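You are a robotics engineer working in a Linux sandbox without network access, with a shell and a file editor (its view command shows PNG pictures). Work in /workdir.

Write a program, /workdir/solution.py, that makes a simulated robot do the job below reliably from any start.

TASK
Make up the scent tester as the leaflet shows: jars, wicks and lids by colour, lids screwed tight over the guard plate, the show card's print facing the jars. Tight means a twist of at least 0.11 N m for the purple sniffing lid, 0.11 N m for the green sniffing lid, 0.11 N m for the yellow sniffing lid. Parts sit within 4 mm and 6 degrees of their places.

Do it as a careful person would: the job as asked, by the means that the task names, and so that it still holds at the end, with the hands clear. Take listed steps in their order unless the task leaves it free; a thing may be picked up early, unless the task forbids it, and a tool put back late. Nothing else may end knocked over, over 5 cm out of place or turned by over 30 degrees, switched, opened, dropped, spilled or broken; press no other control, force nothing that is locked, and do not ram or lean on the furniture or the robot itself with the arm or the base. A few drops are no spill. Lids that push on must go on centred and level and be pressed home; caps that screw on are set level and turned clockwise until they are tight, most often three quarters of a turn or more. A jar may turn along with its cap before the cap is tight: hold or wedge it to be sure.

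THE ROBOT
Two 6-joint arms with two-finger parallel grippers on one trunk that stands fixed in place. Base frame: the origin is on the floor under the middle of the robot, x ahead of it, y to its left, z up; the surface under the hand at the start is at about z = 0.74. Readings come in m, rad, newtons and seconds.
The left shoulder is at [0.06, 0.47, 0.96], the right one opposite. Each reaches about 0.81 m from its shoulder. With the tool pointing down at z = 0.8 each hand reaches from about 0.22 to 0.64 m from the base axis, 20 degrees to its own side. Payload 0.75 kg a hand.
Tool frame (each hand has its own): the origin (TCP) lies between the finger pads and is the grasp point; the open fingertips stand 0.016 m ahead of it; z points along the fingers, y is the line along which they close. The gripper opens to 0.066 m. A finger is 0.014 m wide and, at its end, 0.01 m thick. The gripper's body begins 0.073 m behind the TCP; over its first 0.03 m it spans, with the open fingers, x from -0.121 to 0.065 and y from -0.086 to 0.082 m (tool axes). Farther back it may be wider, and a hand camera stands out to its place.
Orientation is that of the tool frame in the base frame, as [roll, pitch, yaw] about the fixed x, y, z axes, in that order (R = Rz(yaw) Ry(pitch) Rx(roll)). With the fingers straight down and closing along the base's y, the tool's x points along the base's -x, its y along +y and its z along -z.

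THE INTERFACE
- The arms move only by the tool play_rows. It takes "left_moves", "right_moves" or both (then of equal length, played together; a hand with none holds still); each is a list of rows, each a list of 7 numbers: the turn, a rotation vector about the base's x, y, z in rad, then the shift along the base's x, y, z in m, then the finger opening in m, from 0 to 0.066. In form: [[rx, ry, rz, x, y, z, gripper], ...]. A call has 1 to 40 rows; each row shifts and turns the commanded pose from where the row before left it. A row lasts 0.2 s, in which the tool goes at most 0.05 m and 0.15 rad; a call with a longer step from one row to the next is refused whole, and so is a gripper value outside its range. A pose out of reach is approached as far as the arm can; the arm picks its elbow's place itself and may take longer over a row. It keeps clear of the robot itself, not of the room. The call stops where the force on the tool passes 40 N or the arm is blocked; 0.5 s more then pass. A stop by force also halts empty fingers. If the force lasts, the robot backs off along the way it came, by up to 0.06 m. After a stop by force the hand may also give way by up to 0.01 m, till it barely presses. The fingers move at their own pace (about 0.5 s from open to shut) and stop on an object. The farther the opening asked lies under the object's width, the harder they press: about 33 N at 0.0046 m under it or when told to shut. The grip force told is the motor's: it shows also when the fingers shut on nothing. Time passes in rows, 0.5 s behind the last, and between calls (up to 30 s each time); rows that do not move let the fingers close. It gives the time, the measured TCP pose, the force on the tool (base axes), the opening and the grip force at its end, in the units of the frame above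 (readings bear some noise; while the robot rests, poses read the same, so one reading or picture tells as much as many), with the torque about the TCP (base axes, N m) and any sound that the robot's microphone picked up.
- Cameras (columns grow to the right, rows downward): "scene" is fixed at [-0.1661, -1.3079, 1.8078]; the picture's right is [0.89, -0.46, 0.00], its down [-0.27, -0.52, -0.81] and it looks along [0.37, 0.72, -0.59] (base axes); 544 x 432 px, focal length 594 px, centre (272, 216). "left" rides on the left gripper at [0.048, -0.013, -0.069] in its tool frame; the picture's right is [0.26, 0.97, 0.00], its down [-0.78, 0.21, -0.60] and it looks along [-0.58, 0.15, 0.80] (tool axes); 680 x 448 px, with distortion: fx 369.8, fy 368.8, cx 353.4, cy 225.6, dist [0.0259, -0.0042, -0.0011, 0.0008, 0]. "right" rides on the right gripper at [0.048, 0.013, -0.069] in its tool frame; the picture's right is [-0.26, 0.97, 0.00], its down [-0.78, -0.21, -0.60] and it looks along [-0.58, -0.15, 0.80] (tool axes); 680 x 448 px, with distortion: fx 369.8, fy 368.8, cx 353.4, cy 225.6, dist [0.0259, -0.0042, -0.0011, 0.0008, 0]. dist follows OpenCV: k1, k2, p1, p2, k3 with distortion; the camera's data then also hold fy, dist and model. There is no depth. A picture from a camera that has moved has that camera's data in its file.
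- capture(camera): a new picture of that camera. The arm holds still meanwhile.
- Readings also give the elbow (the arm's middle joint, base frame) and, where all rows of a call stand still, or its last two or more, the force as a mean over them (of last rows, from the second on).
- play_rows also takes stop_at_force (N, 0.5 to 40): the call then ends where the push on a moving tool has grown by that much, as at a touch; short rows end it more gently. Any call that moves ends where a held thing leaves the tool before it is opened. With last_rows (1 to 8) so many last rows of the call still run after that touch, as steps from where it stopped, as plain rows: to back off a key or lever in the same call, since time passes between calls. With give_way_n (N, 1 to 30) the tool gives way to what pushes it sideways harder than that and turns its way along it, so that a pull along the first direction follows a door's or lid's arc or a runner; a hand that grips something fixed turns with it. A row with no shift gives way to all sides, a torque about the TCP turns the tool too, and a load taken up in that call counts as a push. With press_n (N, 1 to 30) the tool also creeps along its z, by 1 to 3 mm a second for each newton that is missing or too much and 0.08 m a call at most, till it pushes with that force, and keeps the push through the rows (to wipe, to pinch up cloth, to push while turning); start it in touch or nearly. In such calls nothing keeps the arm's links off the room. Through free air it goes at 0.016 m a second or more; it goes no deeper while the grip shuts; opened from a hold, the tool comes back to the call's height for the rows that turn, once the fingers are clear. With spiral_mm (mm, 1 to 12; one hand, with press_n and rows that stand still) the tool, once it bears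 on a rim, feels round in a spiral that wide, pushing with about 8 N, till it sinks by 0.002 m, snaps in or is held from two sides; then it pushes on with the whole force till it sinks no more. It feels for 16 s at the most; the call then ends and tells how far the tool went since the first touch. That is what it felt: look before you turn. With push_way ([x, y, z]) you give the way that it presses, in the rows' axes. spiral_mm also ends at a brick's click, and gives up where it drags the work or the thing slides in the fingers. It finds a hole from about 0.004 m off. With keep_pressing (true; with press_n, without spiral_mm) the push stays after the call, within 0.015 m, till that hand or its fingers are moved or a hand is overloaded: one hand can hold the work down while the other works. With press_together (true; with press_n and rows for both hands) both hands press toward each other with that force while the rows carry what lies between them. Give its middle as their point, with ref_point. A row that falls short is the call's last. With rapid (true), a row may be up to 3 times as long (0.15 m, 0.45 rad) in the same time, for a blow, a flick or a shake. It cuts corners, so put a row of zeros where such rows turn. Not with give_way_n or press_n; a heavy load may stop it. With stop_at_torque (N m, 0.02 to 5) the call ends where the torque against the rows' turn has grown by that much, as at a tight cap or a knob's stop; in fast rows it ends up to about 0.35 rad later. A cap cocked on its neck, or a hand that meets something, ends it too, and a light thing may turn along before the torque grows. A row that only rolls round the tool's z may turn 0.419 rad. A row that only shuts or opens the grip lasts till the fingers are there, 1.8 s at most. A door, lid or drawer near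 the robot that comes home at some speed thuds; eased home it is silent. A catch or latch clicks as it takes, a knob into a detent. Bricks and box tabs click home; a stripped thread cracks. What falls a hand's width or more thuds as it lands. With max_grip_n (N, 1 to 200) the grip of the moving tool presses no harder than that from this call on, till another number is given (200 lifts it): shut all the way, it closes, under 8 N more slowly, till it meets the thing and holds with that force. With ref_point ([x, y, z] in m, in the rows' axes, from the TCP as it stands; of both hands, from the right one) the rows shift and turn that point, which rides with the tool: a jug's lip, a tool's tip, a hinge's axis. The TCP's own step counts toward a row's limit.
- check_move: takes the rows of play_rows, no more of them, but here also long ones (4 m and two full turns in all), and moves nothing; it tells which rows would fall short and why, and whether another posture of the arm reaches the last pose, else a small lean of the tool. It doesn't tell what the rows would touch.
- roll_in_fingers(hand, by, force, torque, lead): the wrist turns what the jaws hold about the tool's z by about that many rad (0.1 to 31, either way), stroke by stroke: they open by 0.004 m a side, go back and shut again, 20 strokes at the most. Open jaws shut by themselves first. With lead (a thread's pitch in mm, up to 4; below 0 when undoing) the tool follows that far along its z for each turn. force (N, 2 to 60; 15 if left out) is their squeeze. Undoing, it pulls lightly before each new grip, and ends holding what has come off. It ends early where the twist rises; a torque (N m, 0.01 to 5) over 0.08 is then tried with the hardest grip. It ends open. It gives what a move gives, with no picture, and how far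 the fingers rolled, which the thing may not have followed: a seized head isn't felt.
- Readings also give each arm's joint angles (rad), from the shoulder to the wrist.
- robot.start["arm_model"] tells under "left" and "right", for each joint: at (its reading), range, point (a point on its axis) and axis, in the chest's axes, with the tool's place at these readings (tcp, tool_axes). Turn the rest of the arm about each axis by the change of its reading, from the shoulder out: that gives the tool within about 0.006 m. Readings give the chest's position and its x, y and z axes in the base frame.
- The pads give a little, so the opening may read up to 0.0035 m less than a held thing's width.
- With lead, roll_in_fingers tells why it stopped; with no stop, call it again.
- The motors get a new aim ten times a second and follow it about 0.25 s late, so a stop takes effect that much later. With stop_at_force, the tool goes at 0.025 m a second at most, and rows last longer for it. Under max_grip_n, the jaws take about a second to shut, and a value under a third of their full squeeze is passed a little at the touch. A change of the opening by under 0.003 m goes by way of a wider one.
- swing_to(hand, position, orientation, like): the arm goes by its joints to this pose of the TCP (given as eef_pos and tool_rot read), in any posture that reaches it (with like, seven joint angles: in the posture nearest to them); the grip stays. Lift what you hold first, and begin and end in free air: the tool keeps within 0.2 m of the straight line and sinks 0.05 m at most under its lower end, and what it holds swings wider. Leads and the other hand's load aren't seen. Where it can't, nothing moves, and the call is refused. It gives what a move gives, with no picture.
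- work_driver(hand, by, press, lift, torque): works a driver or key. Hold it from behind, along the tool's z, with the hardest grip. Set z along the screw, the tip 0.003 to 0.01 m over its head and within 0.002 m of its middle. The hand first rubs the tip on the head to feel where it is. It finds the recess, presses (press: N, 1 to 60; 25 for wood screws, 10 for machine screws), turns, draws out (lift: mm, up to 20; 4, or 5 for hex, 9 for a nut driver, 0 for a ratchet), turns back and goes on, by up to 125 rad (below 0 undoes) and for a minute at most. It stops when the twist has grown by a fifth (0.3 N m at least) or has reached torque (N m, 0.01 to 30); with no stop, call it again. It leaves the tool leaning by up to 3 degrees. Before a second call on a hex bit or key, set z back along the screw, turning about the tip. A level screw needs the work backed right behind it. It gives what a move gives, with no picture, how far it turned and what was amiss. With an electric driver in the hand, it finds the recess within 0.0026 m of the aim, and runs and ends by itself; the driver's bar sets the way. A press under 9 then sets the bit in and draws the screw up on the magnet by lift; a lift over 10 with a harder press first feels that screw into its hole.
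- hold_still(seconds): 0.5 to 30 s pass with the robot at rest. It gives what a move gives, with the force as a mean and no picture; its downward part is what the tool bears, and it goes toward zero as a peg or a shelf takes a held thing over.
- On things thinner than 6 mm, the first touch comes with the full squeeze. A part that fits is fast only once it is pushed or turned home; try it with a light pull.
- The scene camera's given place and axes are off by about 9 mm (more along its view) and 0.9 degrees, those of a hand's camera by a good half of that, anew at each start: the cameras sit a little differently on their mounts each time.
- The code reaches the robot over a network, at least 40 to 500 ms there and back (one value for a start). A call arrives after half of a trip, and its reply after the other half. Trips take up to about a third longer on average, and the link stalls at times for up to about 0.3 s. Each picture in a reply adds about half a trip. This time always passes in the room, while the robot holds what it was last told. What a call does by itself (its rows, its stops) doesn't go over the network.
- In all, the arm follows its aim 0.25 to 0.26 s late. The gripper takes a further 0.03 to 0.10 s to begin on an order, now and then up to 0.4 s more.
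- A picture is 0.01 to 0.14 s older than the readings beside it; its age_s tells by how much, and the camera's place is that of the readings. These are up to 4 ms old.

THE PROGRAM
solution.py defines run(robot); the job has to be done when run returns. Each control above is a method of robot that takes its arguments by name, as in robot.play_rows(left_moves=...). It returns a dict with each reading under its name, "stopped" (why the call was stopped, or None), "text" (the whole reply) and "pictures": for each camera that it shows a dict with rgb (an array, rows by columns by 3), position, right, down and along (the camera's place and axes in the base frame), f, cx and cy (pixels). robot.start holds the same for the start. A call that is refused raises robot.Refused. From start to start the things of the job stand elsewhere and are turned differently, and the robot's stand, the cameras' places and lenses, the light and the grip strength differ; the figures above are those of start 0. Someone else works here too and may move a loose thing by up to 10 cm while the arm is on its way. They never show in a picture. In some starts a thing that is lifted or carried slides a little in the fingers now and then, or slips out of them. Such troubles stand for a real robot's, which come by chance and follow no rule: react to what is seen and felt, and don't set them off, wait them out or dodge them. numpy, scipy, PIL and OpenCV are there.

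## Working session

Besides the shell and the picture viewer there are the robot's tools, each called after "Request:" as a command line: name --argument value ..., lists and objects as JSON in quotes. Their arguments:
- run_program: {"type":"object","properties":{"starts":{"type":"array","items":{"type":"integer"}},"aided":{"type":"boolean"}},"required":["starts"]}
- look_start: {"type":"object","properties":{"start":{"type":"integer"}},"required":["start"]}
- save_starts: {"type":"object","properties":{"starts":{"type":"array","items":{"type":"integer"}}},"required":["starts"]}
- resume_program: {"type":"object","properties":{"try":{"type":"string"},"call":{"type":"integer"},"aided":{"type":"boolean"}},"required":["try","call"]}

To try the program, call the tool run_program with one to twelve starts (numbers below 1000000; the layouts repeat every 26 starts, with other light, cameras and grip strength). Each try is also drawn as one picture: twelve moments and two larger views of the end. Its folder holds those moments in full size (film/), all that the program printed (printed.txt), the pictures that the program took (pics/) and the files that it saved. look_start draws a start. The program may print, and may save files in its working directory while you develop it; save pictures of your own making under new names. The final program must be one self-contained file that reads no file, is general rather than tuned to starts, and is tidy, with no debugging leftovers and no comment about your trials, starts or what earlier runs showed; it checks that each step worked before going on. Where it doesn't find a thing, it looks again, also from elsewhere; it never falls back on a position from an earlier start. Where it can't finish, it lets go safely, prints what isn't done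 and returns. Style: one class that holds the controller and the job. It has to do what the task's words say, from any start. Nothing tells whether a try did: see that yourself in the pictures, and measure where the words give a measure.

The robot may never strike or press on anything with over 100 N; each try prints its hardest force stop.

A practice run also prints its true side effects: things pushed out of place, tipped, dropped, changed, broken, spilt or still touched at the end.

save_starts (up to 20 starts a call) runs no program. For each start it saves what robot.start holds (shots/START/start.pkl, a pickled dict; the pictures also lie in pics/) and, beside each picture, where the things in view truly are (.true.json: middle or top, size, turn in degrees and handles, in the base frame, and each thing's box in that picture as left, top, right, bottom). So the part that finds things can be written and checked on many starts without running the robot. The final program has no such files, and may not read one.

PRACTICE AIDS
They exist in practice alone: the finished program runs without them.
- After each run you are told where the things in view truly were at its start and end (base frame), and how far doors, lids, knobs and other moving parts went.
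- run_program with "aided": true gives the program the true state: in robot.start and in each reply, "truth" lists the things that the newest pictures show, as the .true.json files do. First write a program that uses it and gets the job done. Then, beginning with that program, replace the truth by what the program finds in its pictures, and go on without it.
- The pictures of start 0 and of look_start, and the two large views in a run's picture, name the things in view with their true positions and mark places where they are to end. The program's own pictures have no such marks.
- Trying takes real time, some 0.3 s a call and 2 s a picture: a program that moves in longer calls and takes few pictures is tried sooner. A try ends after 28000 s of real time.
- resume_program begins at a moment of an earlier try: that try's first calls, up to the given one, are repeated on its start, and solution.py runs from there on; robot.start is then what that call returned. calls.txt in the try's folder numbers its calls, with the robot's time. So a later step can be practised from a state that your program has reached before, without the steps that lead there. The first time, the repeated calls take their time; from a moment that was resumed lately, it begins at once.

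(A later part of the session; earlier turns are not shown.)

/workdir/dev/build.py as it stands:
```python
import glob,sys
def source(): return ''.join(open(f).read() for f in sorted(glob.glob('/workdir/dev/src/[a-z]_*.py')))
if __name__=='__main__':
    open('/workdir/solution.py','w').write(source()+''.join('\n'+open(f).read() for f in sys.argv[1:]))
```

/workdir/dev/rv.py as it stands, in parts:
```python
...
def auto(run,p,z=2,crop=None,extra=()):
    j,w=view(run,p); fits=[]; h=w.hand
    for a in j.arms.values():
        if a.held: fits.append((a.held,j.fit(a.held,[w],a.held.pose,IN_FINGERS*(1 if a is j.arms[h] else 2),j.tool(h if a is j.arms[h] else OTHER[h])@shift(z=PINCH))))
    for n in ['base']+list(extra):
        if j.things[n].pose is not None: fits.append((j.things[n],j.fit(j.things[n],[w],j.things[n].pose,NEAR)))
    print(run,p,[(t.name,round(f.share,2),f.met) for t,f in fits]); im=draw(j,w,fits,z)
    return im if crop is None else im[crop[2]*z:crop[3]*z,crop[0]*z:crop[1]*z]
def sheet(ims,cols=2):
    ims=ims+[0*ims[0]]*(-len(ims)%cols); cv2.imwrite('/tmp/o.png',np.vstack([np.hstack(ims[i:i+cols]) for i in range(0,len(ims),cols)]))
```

```bash
cd /workdir/dev; cat src/g_plan.py hooks.py rv.py
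```

```text
    # ------------------------------------------------------------ planning

    def hand_cloud(self, hand):
        return apply(self.tool(hand), hand_points(round(self.arms[hand].opening, 3))[:, :3])

    def droop(self, hand):
        """How far a corner of a card that is held off its middle would sink if it swung in the fingers."""
        arm = self.arms[hand]
        return 1.2 * abs((inv(arm.grip) @ shift(z=PINCH))[0, 3]) if arm.held.kind == "card" else 0.0

    def moving_points(self, hand):
        arm = self.arms[hand]
        points = hand_points(round(max(arm.opening, arm.width), 3))
        if arm.held:
            form = arm.held.shape
            load = apply(arm.grip, np.vstack([form.corners[::1 + len(form.corners) // 40], form.edges.point[::12]]))
            if self.droop(hand) > 5 * MM:
                load = np.vstack([load, load - self.droop(hand) * self.tool(hand)[2, :3]])
            points = np.vstack([points, np.c_[load, np.zeros(len(load))]])
        return points

    def gaps(self, tools, points, ignored, other_hand=None):
        """For each tool pose, the room between its points and the table, each thing and the other hand."""
        cloud, margin = apply(tools, points[:, :3]), 0.045
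        obstacles = [(apply(thing.pose, thing.shape.corners), partial(clearance, pose=thing.pose, pieces=thing.shape.pieces))
                     for thing in self.others(ignored)]
        if other_hand is not None:
            obstacles.append((other_hand, lambda near: cKDTree(other_hand).query(near)[0] - 0.012))
        gaps = np.full((len(tools), len(obstacles) + 1), margin - points[:, 3].max())
        gaps[:, 0] = (cloud[..., 2] - TABLE - points[:, 3]).min(1)
        lowest, highest = cloud.min(0), cloud.max(0)
        for column, (corners, distance) in enumerate(obstacles, 1):
            low, high = corners.min(0) - margin, corners.max(0) + margin
            some = np.flatnonzero(((highest > low) & (lowest < high)).all(1))
            rows, near = np.nonzero(((cloud[:, some] > low) & (cloud[:, some] < high)).all(2))
            if len(rows):
                np.minimum.at(gaps[:, column], rows, distance(cloud[rows, some[near]]) - points[some[near], 3])
        return gaps

    def strain(self, hand, tools):
        """How awkward tool poses are for an arm; infinite where it can't reach them."""
        joints = self.joints_for(hand, tools)
        margin = joint_margin(joints)
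        return np.where(margin > 0, 0.12 / (abs(margin) + 0.04) + 0.12 * joints[..., 3] ** 2 + 0.06 * joints[..., 5] ** 2, np.inf)

    def grasp_cost(self, hand, thing, tools, opening):
        """The cost of holding a thing with these tool poses, with the ways there and away."""
        cost = self.strain(hand, tools)
        for away in (backed_off(tools), shift(z=thing.guide + 1.5 * HOVER) @ tools):
            cost[joint_margin(self.joints_for(hand, away)) < -0.02] = np.inf
        rows = np.flatnonzero(np.isfinite(cost))
        for part in np.array_split(rows, len(rows) // 200 + 1) if len(rows) else []:
            gaps = np.minimum(*(self.gaps(backed_off(tools[part], back), hand_points(round(opening, 3)), thing)
                                for back in (0, 0.6 * BACK_OFF)))
            crowding = ((0.011 - gaps[:, 1:]).clip(0) / 0.006) ** 2
            cost[part] += np.where(gaps.min(1) > 0.5 * MM, crowding.sum(1), np.inf)
        return cost

    def holds(self, hand, thing):
        """The ways in which a hand can hold a thing: a row of tool poses for each family of grasps."""
        table = thing.grasps
        first = table.members[:, 0]
        return Record(hand=hand, tools=table.held[table.members], opening=table.opening[first], cost=table.cost[first], grasp=first)

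    def present_hold(self, hand):
        arm = self.arms[hand]
        return Record(hand=hand, tools=arm.held.shape.alike[None] @ inv(arm.grip), opening=np.array([arm.opening + 0.012]),
                      cost=np.zeros(1), grasp=[None])

    def picks(self, hand, thing):
        """The holds, each with its best grasp on the thing as it lies, and that one's cost."""
        table, holds = thing.grasps, self.holds(hand, thing)
        pose = shift(z=max(TABLE - apply(thing.pose, thing.shape.corners)[:, 2].min(), 0)) @ thing.pose
        cost = table.cost.copy()
        for opening in set(table.opening):
            rows = table.opening == opening
            cost[rows] += self.grasp_cost(hand, thing, pose @ table.pick[rows], opening)
        order = np.lexsort((cost, table.family))
        holds.grasp = order[np.unique(table.family[order], return_index=True)[1]]
        holds.cost = cost[holds.grasp]
        return holds

    def holding_costs(self, thing, pose, holds):
        """What each tool pose of the holds costs on the thing at a pose."""
        cost = np.full(holds.tools.shape[:2], np.inf)
        for opening in set(holds.opening):
            rows = (holds.opening == opening) & np.isfinite(holds.cost)
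            tools = pose @ holds.tools[rows].reshape(-1, 4, 4)
            cost[rows] = self.grasp_cost(holds.hand, thing, tools, opening).reshape(-1, cost.shape[1]) if rows.any() else 0
        return cost

    def placing_costs(self, thing, holds):
        """The same at a part's place, where the camera should see the base, and a lid needs room for a first twist."""
        goal = self.goal(thing)
        cost = self.holding_costs(thing, goal, holds)
        if thing.kind == "lid":
            cost += np.minimum(np.roll(cost, 2, 1), 5)
        cameras = shift(z=thing.guide + HOVER) @ goal @ holds.tools @ self.arms[holds.hand].mount
        x, y, z = np.moveaxis(apply(inv(cameras) @ self.base.pose, self.base.shape.edges.point[::8]), -1, 0)
        shown = ((abs(x) < 0.85 * z) & (y > -0.58 * z) & (y < -0.28 * z)).sum(-1)
        return cost + BLIND * (1 - shown / 25).clip(0)

    @staticmethod
    def cheapest(legs, price):
        """The plan that goes straight, with the hold that costs least once price is added."""
        costs, holds = min(((holds.cost + price(holds).min(1), holds) for holds in legs), key=lambda option: option[0].min())
        return Record(cost=costs.min(), hand=holds.hand, grasp=holds.grasp[costs.argmin()], stop=None, taker=None)

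    def free_places(self, thing):
        """Places on the table where a thing can be set down between two holds, and how cramped each is."""
        form = thing.shape
        x, y, yaw = grid(np.arange(0.3, 0.7, 0.025), np.arange(-0.4, 0.4, 0.025), np.arange(0, 2 * np.pi / form.symmetry, 0.53))
        poses = shift(x, y, TABLE) @ turn("z", yaw)
        sides = ConvexHull(np.vstack([self.table_top, apply(self.base.pose, self.base.shape.corners)[:, :2]])).equations
        beyond = apply(poses, form.corners[::1 + len(form.corners) // 40])[..., :2] @ sides[:, :2].T + sides[:, 2]
        poses = poses[beyond.max((1, 2)) < 0]
        points = apply(poses, form.edges.point[::4])
        room = np.min([clearance(points, other.pose, other.shape.pieces).min(1) for other in self.others(thing)], 0)
        return poses[room > 0.02], 20 * (0.045 - room[room > 0.02]).clip(0)

    def plan_by_table(self, thing, firsts, seconds, best):
        """Improves on the best plan, if it can, by a stop on the table between a first and a second hold."""
        stops, cramped = self.free_places(thing)
        least = cramped + DETOUR
        for legs in (firsts, seconds) if len(stops) else ():
            least = least + np.min([(holds.cost + self.strain(holds.hand, stops[:, None, None] @ holds.tools).min(2)).min(1)
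                                    for holds in legs], 0)
        for count, stop in enumerate(np.argsort(least)[:120]):
            if best.cost <= least[stop] + 0.05 * count:
                break
            plan, onward = (self.cheapest(legs, partial(self.holding_costs, thing, stops[stop])) for legs in (firsts, seconds))
            plan.cost, plan.stop = plan.cost + onward.cost + cramped[stop] + DETOUR, stops[stop]
            best = min(best, plan, key=lambda plan: plan.cost)
        return best

    def shared_room(self, thing, giving, taking):
        """The room that two hands leave each other as one comes to a thing and the other leaves it."""
        points, distances = hand_points(OPEN), np.array([[0], [BACK_OFF / 2], [BACK_OFF]])
        return min(self.gaps(backed_off(moving, distances), points, thing, apply(still, points[:, :3])).min()
                   for moving, still in ((giving, taking), (taking, giving)))

    def plan_by_air(self, thing, firsts, seconds, best):
        """Improves on the best plan, if it can, by passing the thing from one hand to the other."""
        x, y, yaw = grid((0.36, 0.42), (-0.06, 0, 0.06), np.arange(0, 2 * np.pi, np.pi / 6))
        stops = shift(x, y, TABLE + 0.1) @ turn("z", yaw)
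        for giver in firsts:
            taker = next(holds for holds in seconds if holds.hand != giver.hand)
            giving, taking = (holds.cost + self.strain(holds.hand, stops[:, None] @ holds.tools[:, 0]) for holds in (giver, taker))
            costs = giving[:, :, None] + taking[:, None] + DETOUR
            apart = norm(giver.tools[:, None, 0, :3, 3] - taker.tools[:, 0, :3, 3], axis=2) > 0.1
            totals = np.where(apart, costs.min(0), np.inf)
            for given, taken in zip(*np.unravel_index(totals.argsort(None)[:1500], totals.shape)):
                if totals[given, taken] >= best.cost:
                    break
                stop = stops[costs[:, given, taken].argmin()]
                tool = stop @ taker.tools[taken]
                room = self.shared_room(thing, stop @ giver.tools[given, 0], tool[0])
                cost = totals[given, taken] + (max(0.03 - room, 0) / 0.01) ** 2
                if room > 0.01 and cost < best.cost and np.isfinite(self.grasp_cost(taker.hand, thing, tool, OPEN)[0]):
                    best = Record(cost=cost, hand=giver.hand, grasp=giver.grasp[given], stop=stop, taker=taker.grasp[taken])
        return best

    def plan(self, thing):
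        """The hand and the grasp that take a part home, or to a stop on its way where it is grasped anew."""
        holder = self.holder_of(thing)
        firsts = [self.present_hold(holder)] if holder else [self.picks(hand, thing) for hand in HANDS]
        seconds = [self.holds(hand, thing) for hand in HANDS]
        for holds in seconds:
            holds.cost = holds.cost + self.placing_costs(thing, holds).min(1)
        best = self.cheapest(firsts, partial(self.placing_costs, thing))
        best.cost += thing.misses ** 2 if holder else 0
        if best.cost > sum(min(holds.cost.min() for holds in legs) for legs in (firsts, seconds)) + DETOUR + 1:
            best = (self.plan_by_air if thing.kind == "card" else self.plan_by_table)(thing, firsts, seconds, best)
        if not np.isfinite(best.cost):
            self.unsurveyed = True
            raise RuntimeError(f"no way was found to take the {thing.name} to its place")
        return best

    def plan_stroke(self, lid):
        """The hand that best turns a lid, and its tool poses through one clockwise stroke, from the lid's foot."""
        options = []
        for hand, tilt in product(HANDS, TILTS[(TILTS >= 0) & (TILTS < 0.7)]):
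            azimuths = azimuth_from(hand, lid.pose[:3, 3]) + np.arange(2.5, -2.55, -0.1)
            stroke = shift(z=(10.5 + 3 * np.sin(tilt)) * MM) @ pointing_down(azimuths, tilt) @ shift(z=-PINCH)
            cost = self.grasp_cost(hand, lid, shift(*(self.base.pose @ lid.home)[:3, 3]) @ stroke, 0.056)
            bounds = np.flatnonzero(np.diff(np.r_[0, cost < 1.6, 0])).reshape(-1, 2)
            options += [(40 / (end - start - 1) + (tilt / 0.45) ** 2 + cost[start:end].mean(), hand, stroke[start:end])
                        for start, end in bounds if end - start > 5]
        if not options:
            raise RuntimeError(f"no hand has room to turn the {lid.name}")
        return min(options, key=lambda option: option[0])[1:]

    def plan_onlooker(self, hand, thing, descent=0.0):
        """A tool pose from which a free hand sees the face of a thing that the other one is to lower by a descent."""
        target, other = thing.pose[:3, 3] + (0.015 - descent) * UP, self.hand_cloud(OTHER[hand])
        tools = self.viewpoints(hand, target, (0.24, 0.28, 0.32))
        tools = tools[self.gaps(tools, hand_points(OPEN), None, np.vstack([other, other - descent * UP])).min(1) > 0.03]
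        if not len(tools):
            raise RuntimeError(f"the {hand} hand has no room to look at the {thing.name}")
        sight = (tools @ self.arms[hand].mount)[:, :3, 3] - target
        distance = norm(sight, axis=1)
        facing = sight @ thing.pose[:3, :3] @ thing.shape.face / distance
        merit = np.minimum(abs(facing), 0.6) + 0.1 * (facing > 0) - abs(sight[:, 2] / distance - 0.65) - 1.5 * distance
        return tools[(merit - 0.1 * self.strain(hand, tools)).argmax()]
import pickle, time, os, traceback
np.set_printoptions(linewidth=220, formatter={'float': lambda v: '%6.2f' % v})
LOG = open('log.txt', 'w', buffering=1)
def log(*a): print(*a, file=LOG)
class Counting:
    def __init__(s, robot): s.r = robot; s.start = robot.start; s.Refused = robot.Refused; s.n = 0; s.pics = 0; s.clock = 0; s.truth = {}; s.tr(robot.start)
    def tr(s, d):
        t = d.get('truth', []); t = t['things'] if isinstance(t, dict) else t
        for x in t: s.truth[x['name']] = x
    def __getattr__(s, k):
        def f(**kw):
            s.n += 1; d = getattr(s.r, k)(**kw); s.clock = d.get('clock', s.clock); s.tr(d)
            if k == 'capture': s.pics += 1
            if d.get('stopped'): log('   STOP', s.n, d['stopped'])
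            if 'sound' in d.get('text', '').lower() or 'heard' in d.get('text', '').lower(): log('   SOUND', s.n, [l for l in d['text'].split('\n') if 'sound' in l.lower() or 'heard' in l.lower()])
            return d
        return f
def st(v): return 'r[%5.1f %5.1f %5.1f] t[%6.1f %6.1f %6.1f]' % (*(v[:3] / DEG), *(v[3:] / MM))
def wrap(name, after):
    f = getattr(ScentTester, name, None)
    if f is None: return
    def g(self, *a, **k):
        pre = {n: t.pose for n, t in self.things.items()}
        try: r = f(self, *a, **k)
        except RuntimeError as e:
            if not getattr(e, 'seen', 0): log('!!', self.robot.n, 'p%d' % self.robot.pics, name, e, getattr(self, 'first', '')); e.seen = 1
            raise
        m = after(self, r, pre, *a, **k)
        if m: log('%4d p%-3d %6.1f %s %s' % (self.robot.n, self.robot.pics, self.robot.clock, name, m))
        return r
    setattr(ScentTester, name, g)
def _fit(s, r, pre, t, views, *a, **k):
    s.last = r; s.nfit = getattr(s, 'nfit', 0) + 1
    if s.nfit == 1: s.first = ''
    if s.nfit <= 2: s.first += '[%s %.2f/%d]' % (t.name, r.share, r.expected)
def _look(s, r, pre, hand):
    s.view = r; s.nfit = 0
    os.makedirs('v', exist_ok=True)
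    pickle.dump(dict(hand=hand, camera=r.camera, joints=r.joints, focal=r.focal, centre=r.centre, distortion=r.distortion, arms={h: {k: (v.name if k == 'held' and v else v) for k, v in vars(a).items()} for h, a in s.arms.items()}, poses=pre, seats={n: t.seat for n, t in s.things.items()}, n=s.robot.n), open('v/%03d.pkl' % s.robot.pics, 'wb'))
def lastfit(s): return 'share %.2f met %d n%d' % (s.last.share, s.last.met, s.nfit)
def fm(s, h): return 'F%s M%s' % (np.array(s.reply[h + '_force']), np.array(s.reply[h + '_moment']))
PLAYS = []
def _play(s, r, pre, h, aims, **k):
    a = s.arms[h]
    if len(aims): PLAYS.append((s.robot.n, h, aims[-1], a.joints, a.held.kind if a.held else None, a.bias))
def _follow(s, r, pre, h, W, pace=0.04, free=True):
    PLAYS[-1] += (W[-1], free, len(W))
def _wt(s, r, pre, h):
    lid = [t for t in s.parts if t.kind == 'lid' and not t.tight][0]; p = apply(inv(s.base.pose @ lid.home), apply(s.tool(h), [(0, 0, PINCH)]))[0] / MM
    return '%.2f turned %.1f g %.0f p %s' % (r, lid.turned, s.reply[h + '_finger_force'], p.round(1))
def tilt(T): return np.arcsin(-T[2, 0]) / DEG
wrap('fit', _fit); wrap('look', _look); wrap('play', _play); wrap('follow', _follow); wrap('wrist_torque', _wt)
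wrap('see_base', lambda s, r, pre, h, w: '%s %s %s' % (h, bool(r), lastfit(s) if hasattr(s, 'last') else ''))
wrap('solve_calibration', lambda s, r, pre, x: str(r) if len(r) in (8, 16) or r.max() > 8 else '')
wrap('locate', lambda s, r, pre, t, *a: '%s %s %s' % (t.name, r, '' if t.pose is None else '%s %.0f up %.1f' % (t.pose[:3, 3] / MM, heading(t.pose) / DEG, t.pose[2, 2])))
wrap('sight', lambda s, r, pre, t, *a: '%s %s %s%s' % (t.name, lastfit(s), st(difference(t.pose, pre[t.name])), '' if t.seat is None else ' seat ' + st(as_step(inv(t.home) @ t.seat @ turn('z', -heading(t.seat))))))
wrap('measure_held', lambda s, r, pre, h, v: '%s %s %s' % (s.arms[h].held.name, lastfit(s), st(as_step(inv(s.tool(h) @ shift(z=PINCH)) @ s.arms[h].held.pose @ inv(pre[s.arms[h].held.name]) @ s.tool(h) @ shift(z=PINCH)))))
wrap('settle', lambda s, r, pre, h, g, p, *a, **k: st(s.error(h, g, p)))
wrap('slide', lambda s, r, pre, h, g, **k: '%s Fz %.0f' % (st(s.error(h, g)), s.reply[h + '_force'][2]))
wrap('travel', lambda s, r, pre, h, g: '%s %s q%s' % (h, st(s.error(h, g)), s.arms[h].joints))
wrap('fingers', lambda s, r, pre, h, w, *a: '%.1f -> %.1f %.1fN' % (w / MM, s.arms[h].opening / MM, s.reply[h + '_finger_force']))
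wrap('lower', lambda s, r, pre, h, home: '%s %s %.1f' % (s.arms[h].held.name, r, s.height_over(h, home) / MM))
wrap('plan', lambda s, r, pre, t: '======== %s %s cost %.1f %s ' % (t.name, r.hand, r.cost, 'direct' if r.stop is None else 'table' if r.taker is None else 'air') + ('held' if r.grasp is None else 'tilt %.0f w %.0f sq %s' % (tilt(t.grasps.held[r.grasp]), t.grasps.width[r.grasp] / MM, t.grasps.square[r.grasp])))
def _where(s, h, home):
    a = s.arms[h]; e = -s.error(h, home, a.grip[:3, 3])[3:] / MM; e[2] -= a.held.guide / MM; return '(%.1f %.1f %.1f)' % tuple(e)
_sink0, _jig0 = ScentTester.sink, ScentTester.jiggle
def _jig(s, h, home): s.trail.append(_where(s, h, home)); _jig0(s, h, home)
def _sink(s, h, home, height, limit):
    s.trail = []; r = _sink0(s, h, home, height, limit); t = s.arms[h].held
    log('%4d p%-3d %6.1f sink %s to %.0f %s n=%d %s' % (s.robot.n, s.robot.pics, s.robot.clock, t.name, (height - t.guide) / MM, r, len(s.trail), ' '.join(s.trail + [_where(s, h, home)]))); return r
ScentTester.sink, ScentTester.jiggle = _sink, _jig
wrap('anchor', lambda s, r, pre, h: '%s %s %s' % (h, r, ((s.arms[h].aim + lags(s.arms[h].joints)[0] - s.arms[h].joints) * 1e3)))
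wrap('plan_stroke', lambda s, r, pre, t: '======== %s %s n %d tilt %.0f' % (t.name, r[0], len(r[1]), tilt(r[1][0])))
def _adv(s, r, pre, part):
    pickle.dump(PLAYS, open('plays.pkl', 'wb')); pickle.dump(dump(s), open('ck_%04d.pkl' % s.robot.n, 'wb'))
    return 'CK %s done %s cpu %.0f' % (part.name, s.is_done(part), time.process_time())
wrap('advance', _adv); wrap('locate_at_home', lambda s, r, pre, t, v: '%s %s %s' % (t.name, t.pose is not None, lastfit(s))); wrap('recover', lambda s, r, pre: 'ok'); wrap('calibrate', lambda s, r, pre: _adv(s, r, pre, s.parts[0]))
def dump(s): return dict(table_top=s.table_top, n=s.robot.n, pics=s.robot.pics, arms={h: {k: (v.name if k == 'held' and v else v) for k, v in vars(a).items()} for h, a in s.arms.items()}, poses={n: t.pose for n, t in s.things.items()}, seats={n: t.seat for n, t in s.things.items()}, extra={n: {k: v for k, v in vars(t).items() if k in ('turned', 'tight')} for n, t in s.things.items()})
def save(s, tag):
    pickle.dump(dump(s), open('ck_%s.pkl' % tag.replace(' ', '_'), 'wb')); log('CHECKPOINT', tag, s.robot.n)
def load(robot, f):
    c = pickle.load(open('/workdir/runs/' + f, 'rb'))
    start = robot.start; robot.start = pickle.load(open('/workdir/shots/0/start.pkl', 'rb')); s = ScentTester(robot); robot.start = start
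    for n, t in s.things.items():
        t.pose, t.seat = c['poses'].get(n), c['seats'].get(n); vars(t).update({k: v for k, v in c.get('extra', {}).get(n, {}).items() if k in ('turned', 'tight')})
    for h, a in c['arms'].items(): vars(s.arms[h]).update(a)
    for a in s.arms.values():
        a.held = s.things[a.held] if a.held else None
        if hasattr(a, 'sag'): a.aim = a.aim + a.sag
    s.unsurveyed = False; s.calibrated = True; s.table_top = c.get('table_top', s.table_top)
    robot.n = c['n']; s.play('left', [], rest=1); return s
def finish(s):
    s.run()
def guarded(robot, f):
    try: f()
    except Exception: log(traceback.format_exc()); print(traceback.format_exc()[-400:])
    pickle.dump(PLAYS, open('plays.pkl', 'wb')); print(robot.n, 'calls', robot.pics, 'pics', 'cpu %.0f' % time.process_time())
def run(robot):
    robot = Counting(robot); guarded(robot, ScentTester(robot).run)
import build,pickle,glob,sys,time
exec(build.source())
np.set_printoptions(linewidth=200,formatter={'float':lambda v:'%6.2f'%v})
def st(v): return 'r[%5.1f %5.1f %5.1f] t[%6.1f %6.1f %6.1f]' % (*(v[:3] / DEG), *(v[3:] / MM))
THINGS=make_things()
def state(arms,poses,seats):
    j=ScentTester.__new__(ScentTester); j.things={n:Record(**vars(t)) for n,t in THINGS.items()}
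    for n,t in j.things.items(): t.pose=poses.get(n); t.seat=seats.get(n)
    j.parts=[t for t in j.things.values() if t.grasps]; j.base=j.things['base']
    j.unsurveyed=False; j.calibrated=any(a.get("calibrated",poses.get("card") is not None) for a in arms.values()); j.arms={h:Record(**a) for h,a in arms.items()}
    for a in j.arms.values(): a.held=j.things[a.held] if a.held else None
    return j
def ck(run,tag):
    c=pickle.load(open('/workdir/runs/%s/ck_%s.pkl'%(run,tag),'rb')); j=state(c['arms'],c['poses'],c['seats']); j.table_top=c.get('table_top'); return j
def view(run,p):
    d=pickle.load(open('/workdir/runs/%s/v/%03d.pkl'%(run,p),'rb')); j=state(d['arms'],d['poses'],d['seats'])
    F=[f for f in sorted(glob.glob('/workdir/runs/%s/pics/*.png'%run),key=lambda f:int(f.split('/')[-1].split('_')[0])) if '/000_' not in f]
    N=len(glob.glob('/workdir/runs/%s/v/*.pkl'%run))
    w=Record(hand=d['hand'],raw=cv2.imread(F[len(F)-N+p-1])[...,::-1].copy(),joints=d['joints'],distortion=d['distortion'],focal=d['focal'],centre=d['centre']); j.develop(w); return j,w
def draw(j,w,fits=(),z=2,names=()):
    im=cv2.resize((255*np.clip(w.rgb[...,::-1]/230,0,1)**.7).astype(np.uint8),None,fx=z,fy=z,interpolation=cv2.INTER_CUBIC)
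    for c in cv2.findContours(cv2.resize((w.open>.5).astype(np.uint8),None,fx=z,fy=z),cv2.RETR_LIST,cv2.CHAIN_APPROX_NONE)[0]: cv2.polylines(im,[c],True,(255,200,0),1)
    dot=lambda u,c:cv2.circle(im,tuple(int(16*((a+.5)*z-.5)) for a in u),20,c,-1,cv2.LINE_AA,4)
    for t,f in list(fits)+[(j.things[n],None) for n in names]:
        P=t.pose if f is None else f.pose; i=j.visible_edges(t,P,w)[0]; ok=set()
        if f is not None and f.expected:
            k=0
            for tr in f.traces:
                if tr[0] is w: ok=set(tr[4][abs(f.miss[k:k+len(tr[4])])<1])
                k+=len(tr[4])
        for a,u in zip(i,pixels_of(w,P,t.shape.edges.point[i])): dot(u,(0,255,0) if a in ok else (0,0,255))
    return im
def auto(run,p,z=2,crop=None,extra=()):
    j,w=view(run,p); fits=[]; h=w.hand
    for a in j.arms.values():
        if a.held: fits.append((a.held,j.fit(a.held,[w],a.held.pose,IN_FINGERS*(1 if a is j.arms[h] else 2),j.tool(h if a is j.arms[h] else OTHER[h])@shift(z=PINCH))))
    for n in ['base']+list(extra):
        if j.things[n].pose is not None: fits.append((j.things[n],j.fit(j.things[n],[w],j.things[n].pose,NEAR)))
    print(run,p,[(t.name,round(f.share,2),f.met) for t,f in fits]); im=draw(j,w,fits,z)
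    return im if crop is None else im[crop[2]*z:crop[3]*z,crop[0]*z:crop[1]*z]
def sheet(ims,cols=2):
    ims=ims+[0*ims[0]]*(-len(ims)%cols); cv2.imwrite('/tmp/o.png',np.vstack([np.hstack(ims[i:i+cols]) for i in range(0,len(ims),cols)]))
```

```bash
cd /workdir/dev; cat lg.sh sumry.sh; ls /workdir/runs/025_start12 | head -40; grep -n "plate" /workdir/runs/025_start12/log.txt | head -40
```

```text
#!/bin/bash
# usage: lg.sh RUN FROM TO [exclude-regex]
sed -E 's/ +/ /g; s/^ //; s/\[ /[/g; s/-0\.0\b/0/g; s/ 0\.0\b/ 0/g; s/\[0\.0\b/[0/g' /workdir/runs/$1/log.txt | awk -v a=$2 -v b=$3 '($1+0>=a && $1+0<=b)||(($1=="!!"||$1=="STOP"||$1=="SOUND") && $2>=a && $2<=b)' | grep -vE "${4:-XXXX}" | cut -d' ' -f1,2,4- | cut -c1-150
#!/bin/bash
# usage: sumry.sh RUNNO [max lines]
for d in /workdir/runs/$1_start*; do echo "== $(basename $d) $(tail -1 $d/calls.txt | cut -d' ' -f1-3)"; grep -E '^!!|STOP|SOUND|Error|sink.*(False|n=[1-9])' $d/log.txt | sed -E 's/ +/ /g; s/ p[0-9]+ [0-9.]+ sink//' | cut -c1-150 | head -${2:-14}; done
calls.txt
ck_0036.pkl
ck_0054.pkl
ck_0063.pkl
ck_0075.pkl
ck_0083.pkl
ck_0095.pkl
ck_0104.pkl
ck_0113.pkl
ck_0125.pkl
ck_0137.pkl
ck_0147.pkl
ck_0161.pkl
ck_0172.pkl
ck_0184.pkl
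ck_0193.pkl
ck_0206.pkl
ck_0218.pkl
ck_0228.pkl
ck_0236.pkl
ck_0244.pkl
ck_0252.pkl
ck_0260.pkl
ck_0268.pkl
ck_0276.pkl
ck_0284.pkl
ck_0292.pkl
film
film.png
log.txt
pics
plays.pkl
printed.txt
solution.py
v
60:  54 p24   146.3 locate plate True [616.34  -4.99 738.28] 101 up 1.0
272: 206 p65   445.5 plan ======== plate left cost 8.7 table tilt 30 w 8 sq False
274: 208 p66   451.1 sight plate share 0.90 met 272 n1 r[ -0.1   0.1   0.1] t[   0.8   -1.3    0.9]
277: 211 p67   455.1 sight plate share 0.81 met 127 n1 r[ -0.0   0.1  -0.1] t[  -0.0   -0.1    0.2]
282: 218 p68   465.0 measure_held plate share 0.80 met 64 n28 r[ -0.4   3.4  -0.9] t[  -8.5   -2.2   -2.2]
283: 218 p68   465.0 advance CK plate done False cpu 103
284:!! 218 p68 plan no way was found to take the plate to its place [plate 0.57/105][plate 0.56/109]
292: 228 p72   491.4 advance CK plate done False cpu 108
293:!! 228 p72 plan no way was found to take the plate to its place [base 0.83/853][card 0.91/517]
299: 236 p76   514.0 advance CK plate done False cpu 116
300:!! 236 p76 plan no way was found to take the plate to its place [base 0.88/794][card 0.82/518]
306: 244 p80   533.5 advance CK plate done False cpu 123
307:!! 244 p80 plan no way was found to take the plate to its place [base 0.89/796][card 0.90/521]
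313: 252 p84   552.3 advance CK plate done False cpu 128
314:!! 252 p84 plan no way was found to take the plate to its place [base 0.90/700][card 0.80/520]
320: 260 p88   570.9 advance CK plate done False cpu 133
321:!! 260 p88 plan no way was found to take the plate to its place [base 0.87/782][card 0.71/520]
327: 268 p92   589.2 advance CK plate done False cpu 139
328:!! 268 p92 plan no way was found to take the plate to its place [base 0.92/786][card 0.81/521]
334: 276 p96   610.1 advance CK plate done False cpu 146
335:!! 276 p96 plan no way was found to take the plate to its place [base 0.91/792][card 0.85/520]
341: 284 p100  631.6 advance CK plate done False cpu 154
342:!! 284 p100 plan no way was found to take the plate to its place [base 0.98/768][card 0.85/519]
348: 292 p104  650.8 advance CK plate done False cpu 159
349:!! 292 p104 plan no way was found to take the plate to its place [base 0.88/822][card 0.84/520]
```

```bash
cd /workdir/dev; sed -n 272,292p /workdir/runs/025_start12/log.txt | cut -c1-200; cat > t12.py <<'E'
from rv import *
R='025_start12'
sheet([auto(R,66,1,extra=['plate']),auto(R,67,1,extra=['plate']),auto(R,68,1),auto(R,69,1)])
E
python3 t12.py
```

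```text
 206 p65   445.5 plan ======== plate left cost 8.7 table tilt 30 w 8 sq False
 207 p65   451.1 travel left r[ -0.0   0.2   0.1] t[   0.0   -2.2    2.6] q[  0.58   0.97   0.98   0.31   0.56  -1.19]
 208 p66   451.1 sight plate share 0.90 met 272 n1 r[ -0.1   0.1   0.1] t[   0.8   -1.3    0.9]
 209 p66   453.7 slide r[ -0.2  -0.2   0.3] t[   1.4   -0.9    0.7] Fz 3
 210 p66   455.1 settle r[  0.3   0.7   0.3] t[  -1.0    0.6   -1.9]
 211 p67   455.1 sight plate share 0.81 met 127 n1 r[ -0.0   0.1  -0.1] t[  -0.0   -0.1    0.2]
 212 p67   457.4 slide r[  0.1   0.2   0.2] t[  -0.3   -1.0   -0.8] Fz 4
 215 p67   461.7 settle r[ -0.2   0.0  -0.2] t[  -0.6   -0.7   -2.5]
 216 p67   463.2 fingers 0.0 -> 7.6 29.0N
 217 p67   465.0 slide r[ -0.2   0.0  -0.0] t[  -0.3   -0.7   -0.9] Fz -5
 218 p68   465.0 measure_held plate share 0.80 met 64 n28 r[ -0.4   3.4  -0.9] t[  -8.5   -2.2   -2.2]
 218 p68   465.0 advance CK plate done False cpu 103
!! 218 p68 plan no way was found to take the plate to its place [plate 0.57/105][plate 0.56/109]
 219 p68   472.5 slide r[  0.1  -0.0   0.3] t[   1.7    0.7   -0.7] Fz -6
 219 p68   472.5 recover ok
 220 p68   478.5 travel left r[  0.1   0.1  -0.2] t[  -2.4    0.8   -1.1] q[  0.26  -0.53   2.20   0.03   1.43   0.17]
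 221 p68   481.5 travel right r[ -0.0  -0.2   0.1] t[  -0.9    1.3    2.6] q[  0.91   0.14   1.62  -0.10   1.33   0.30]
 223 p69   484.4 travel right r[ -0.1   0.1   0.3] t[  -0.9   -1.7   -2.8] q[  0.54   0.03   1.68  -0.03   1.56   0.42]
 225 p70   487.5 travel right r[  0.3  -0.3  -0.2] t[   0.1    0.4    2.2] q[  0.52   0.38   1.30  -0.03   1.37  -0.30]
 227 p71   491.4 travel right r[  0.2  -0.2  -0.2] t[   1.1    0.1    0.8] q[  0.61   0.47   1.15  -0.20   1.50   1.10]
 228 p72   491.4 advance CK plate done False cpu 108
025_start12 66 [('base', 0.0, 0), ('plate', np.float64(0.9), 272)]
025_start12 67 [('base', 0.0, 0), ('plate', np.float64(0.81), 127)]
025_start12 68 [('plate', np.float64(0.57), 60), ('base', 0.0, 0)]
025_start12 69 [('plate', 0.0, 0), ('base', np.float64(0.93), 340)]
```

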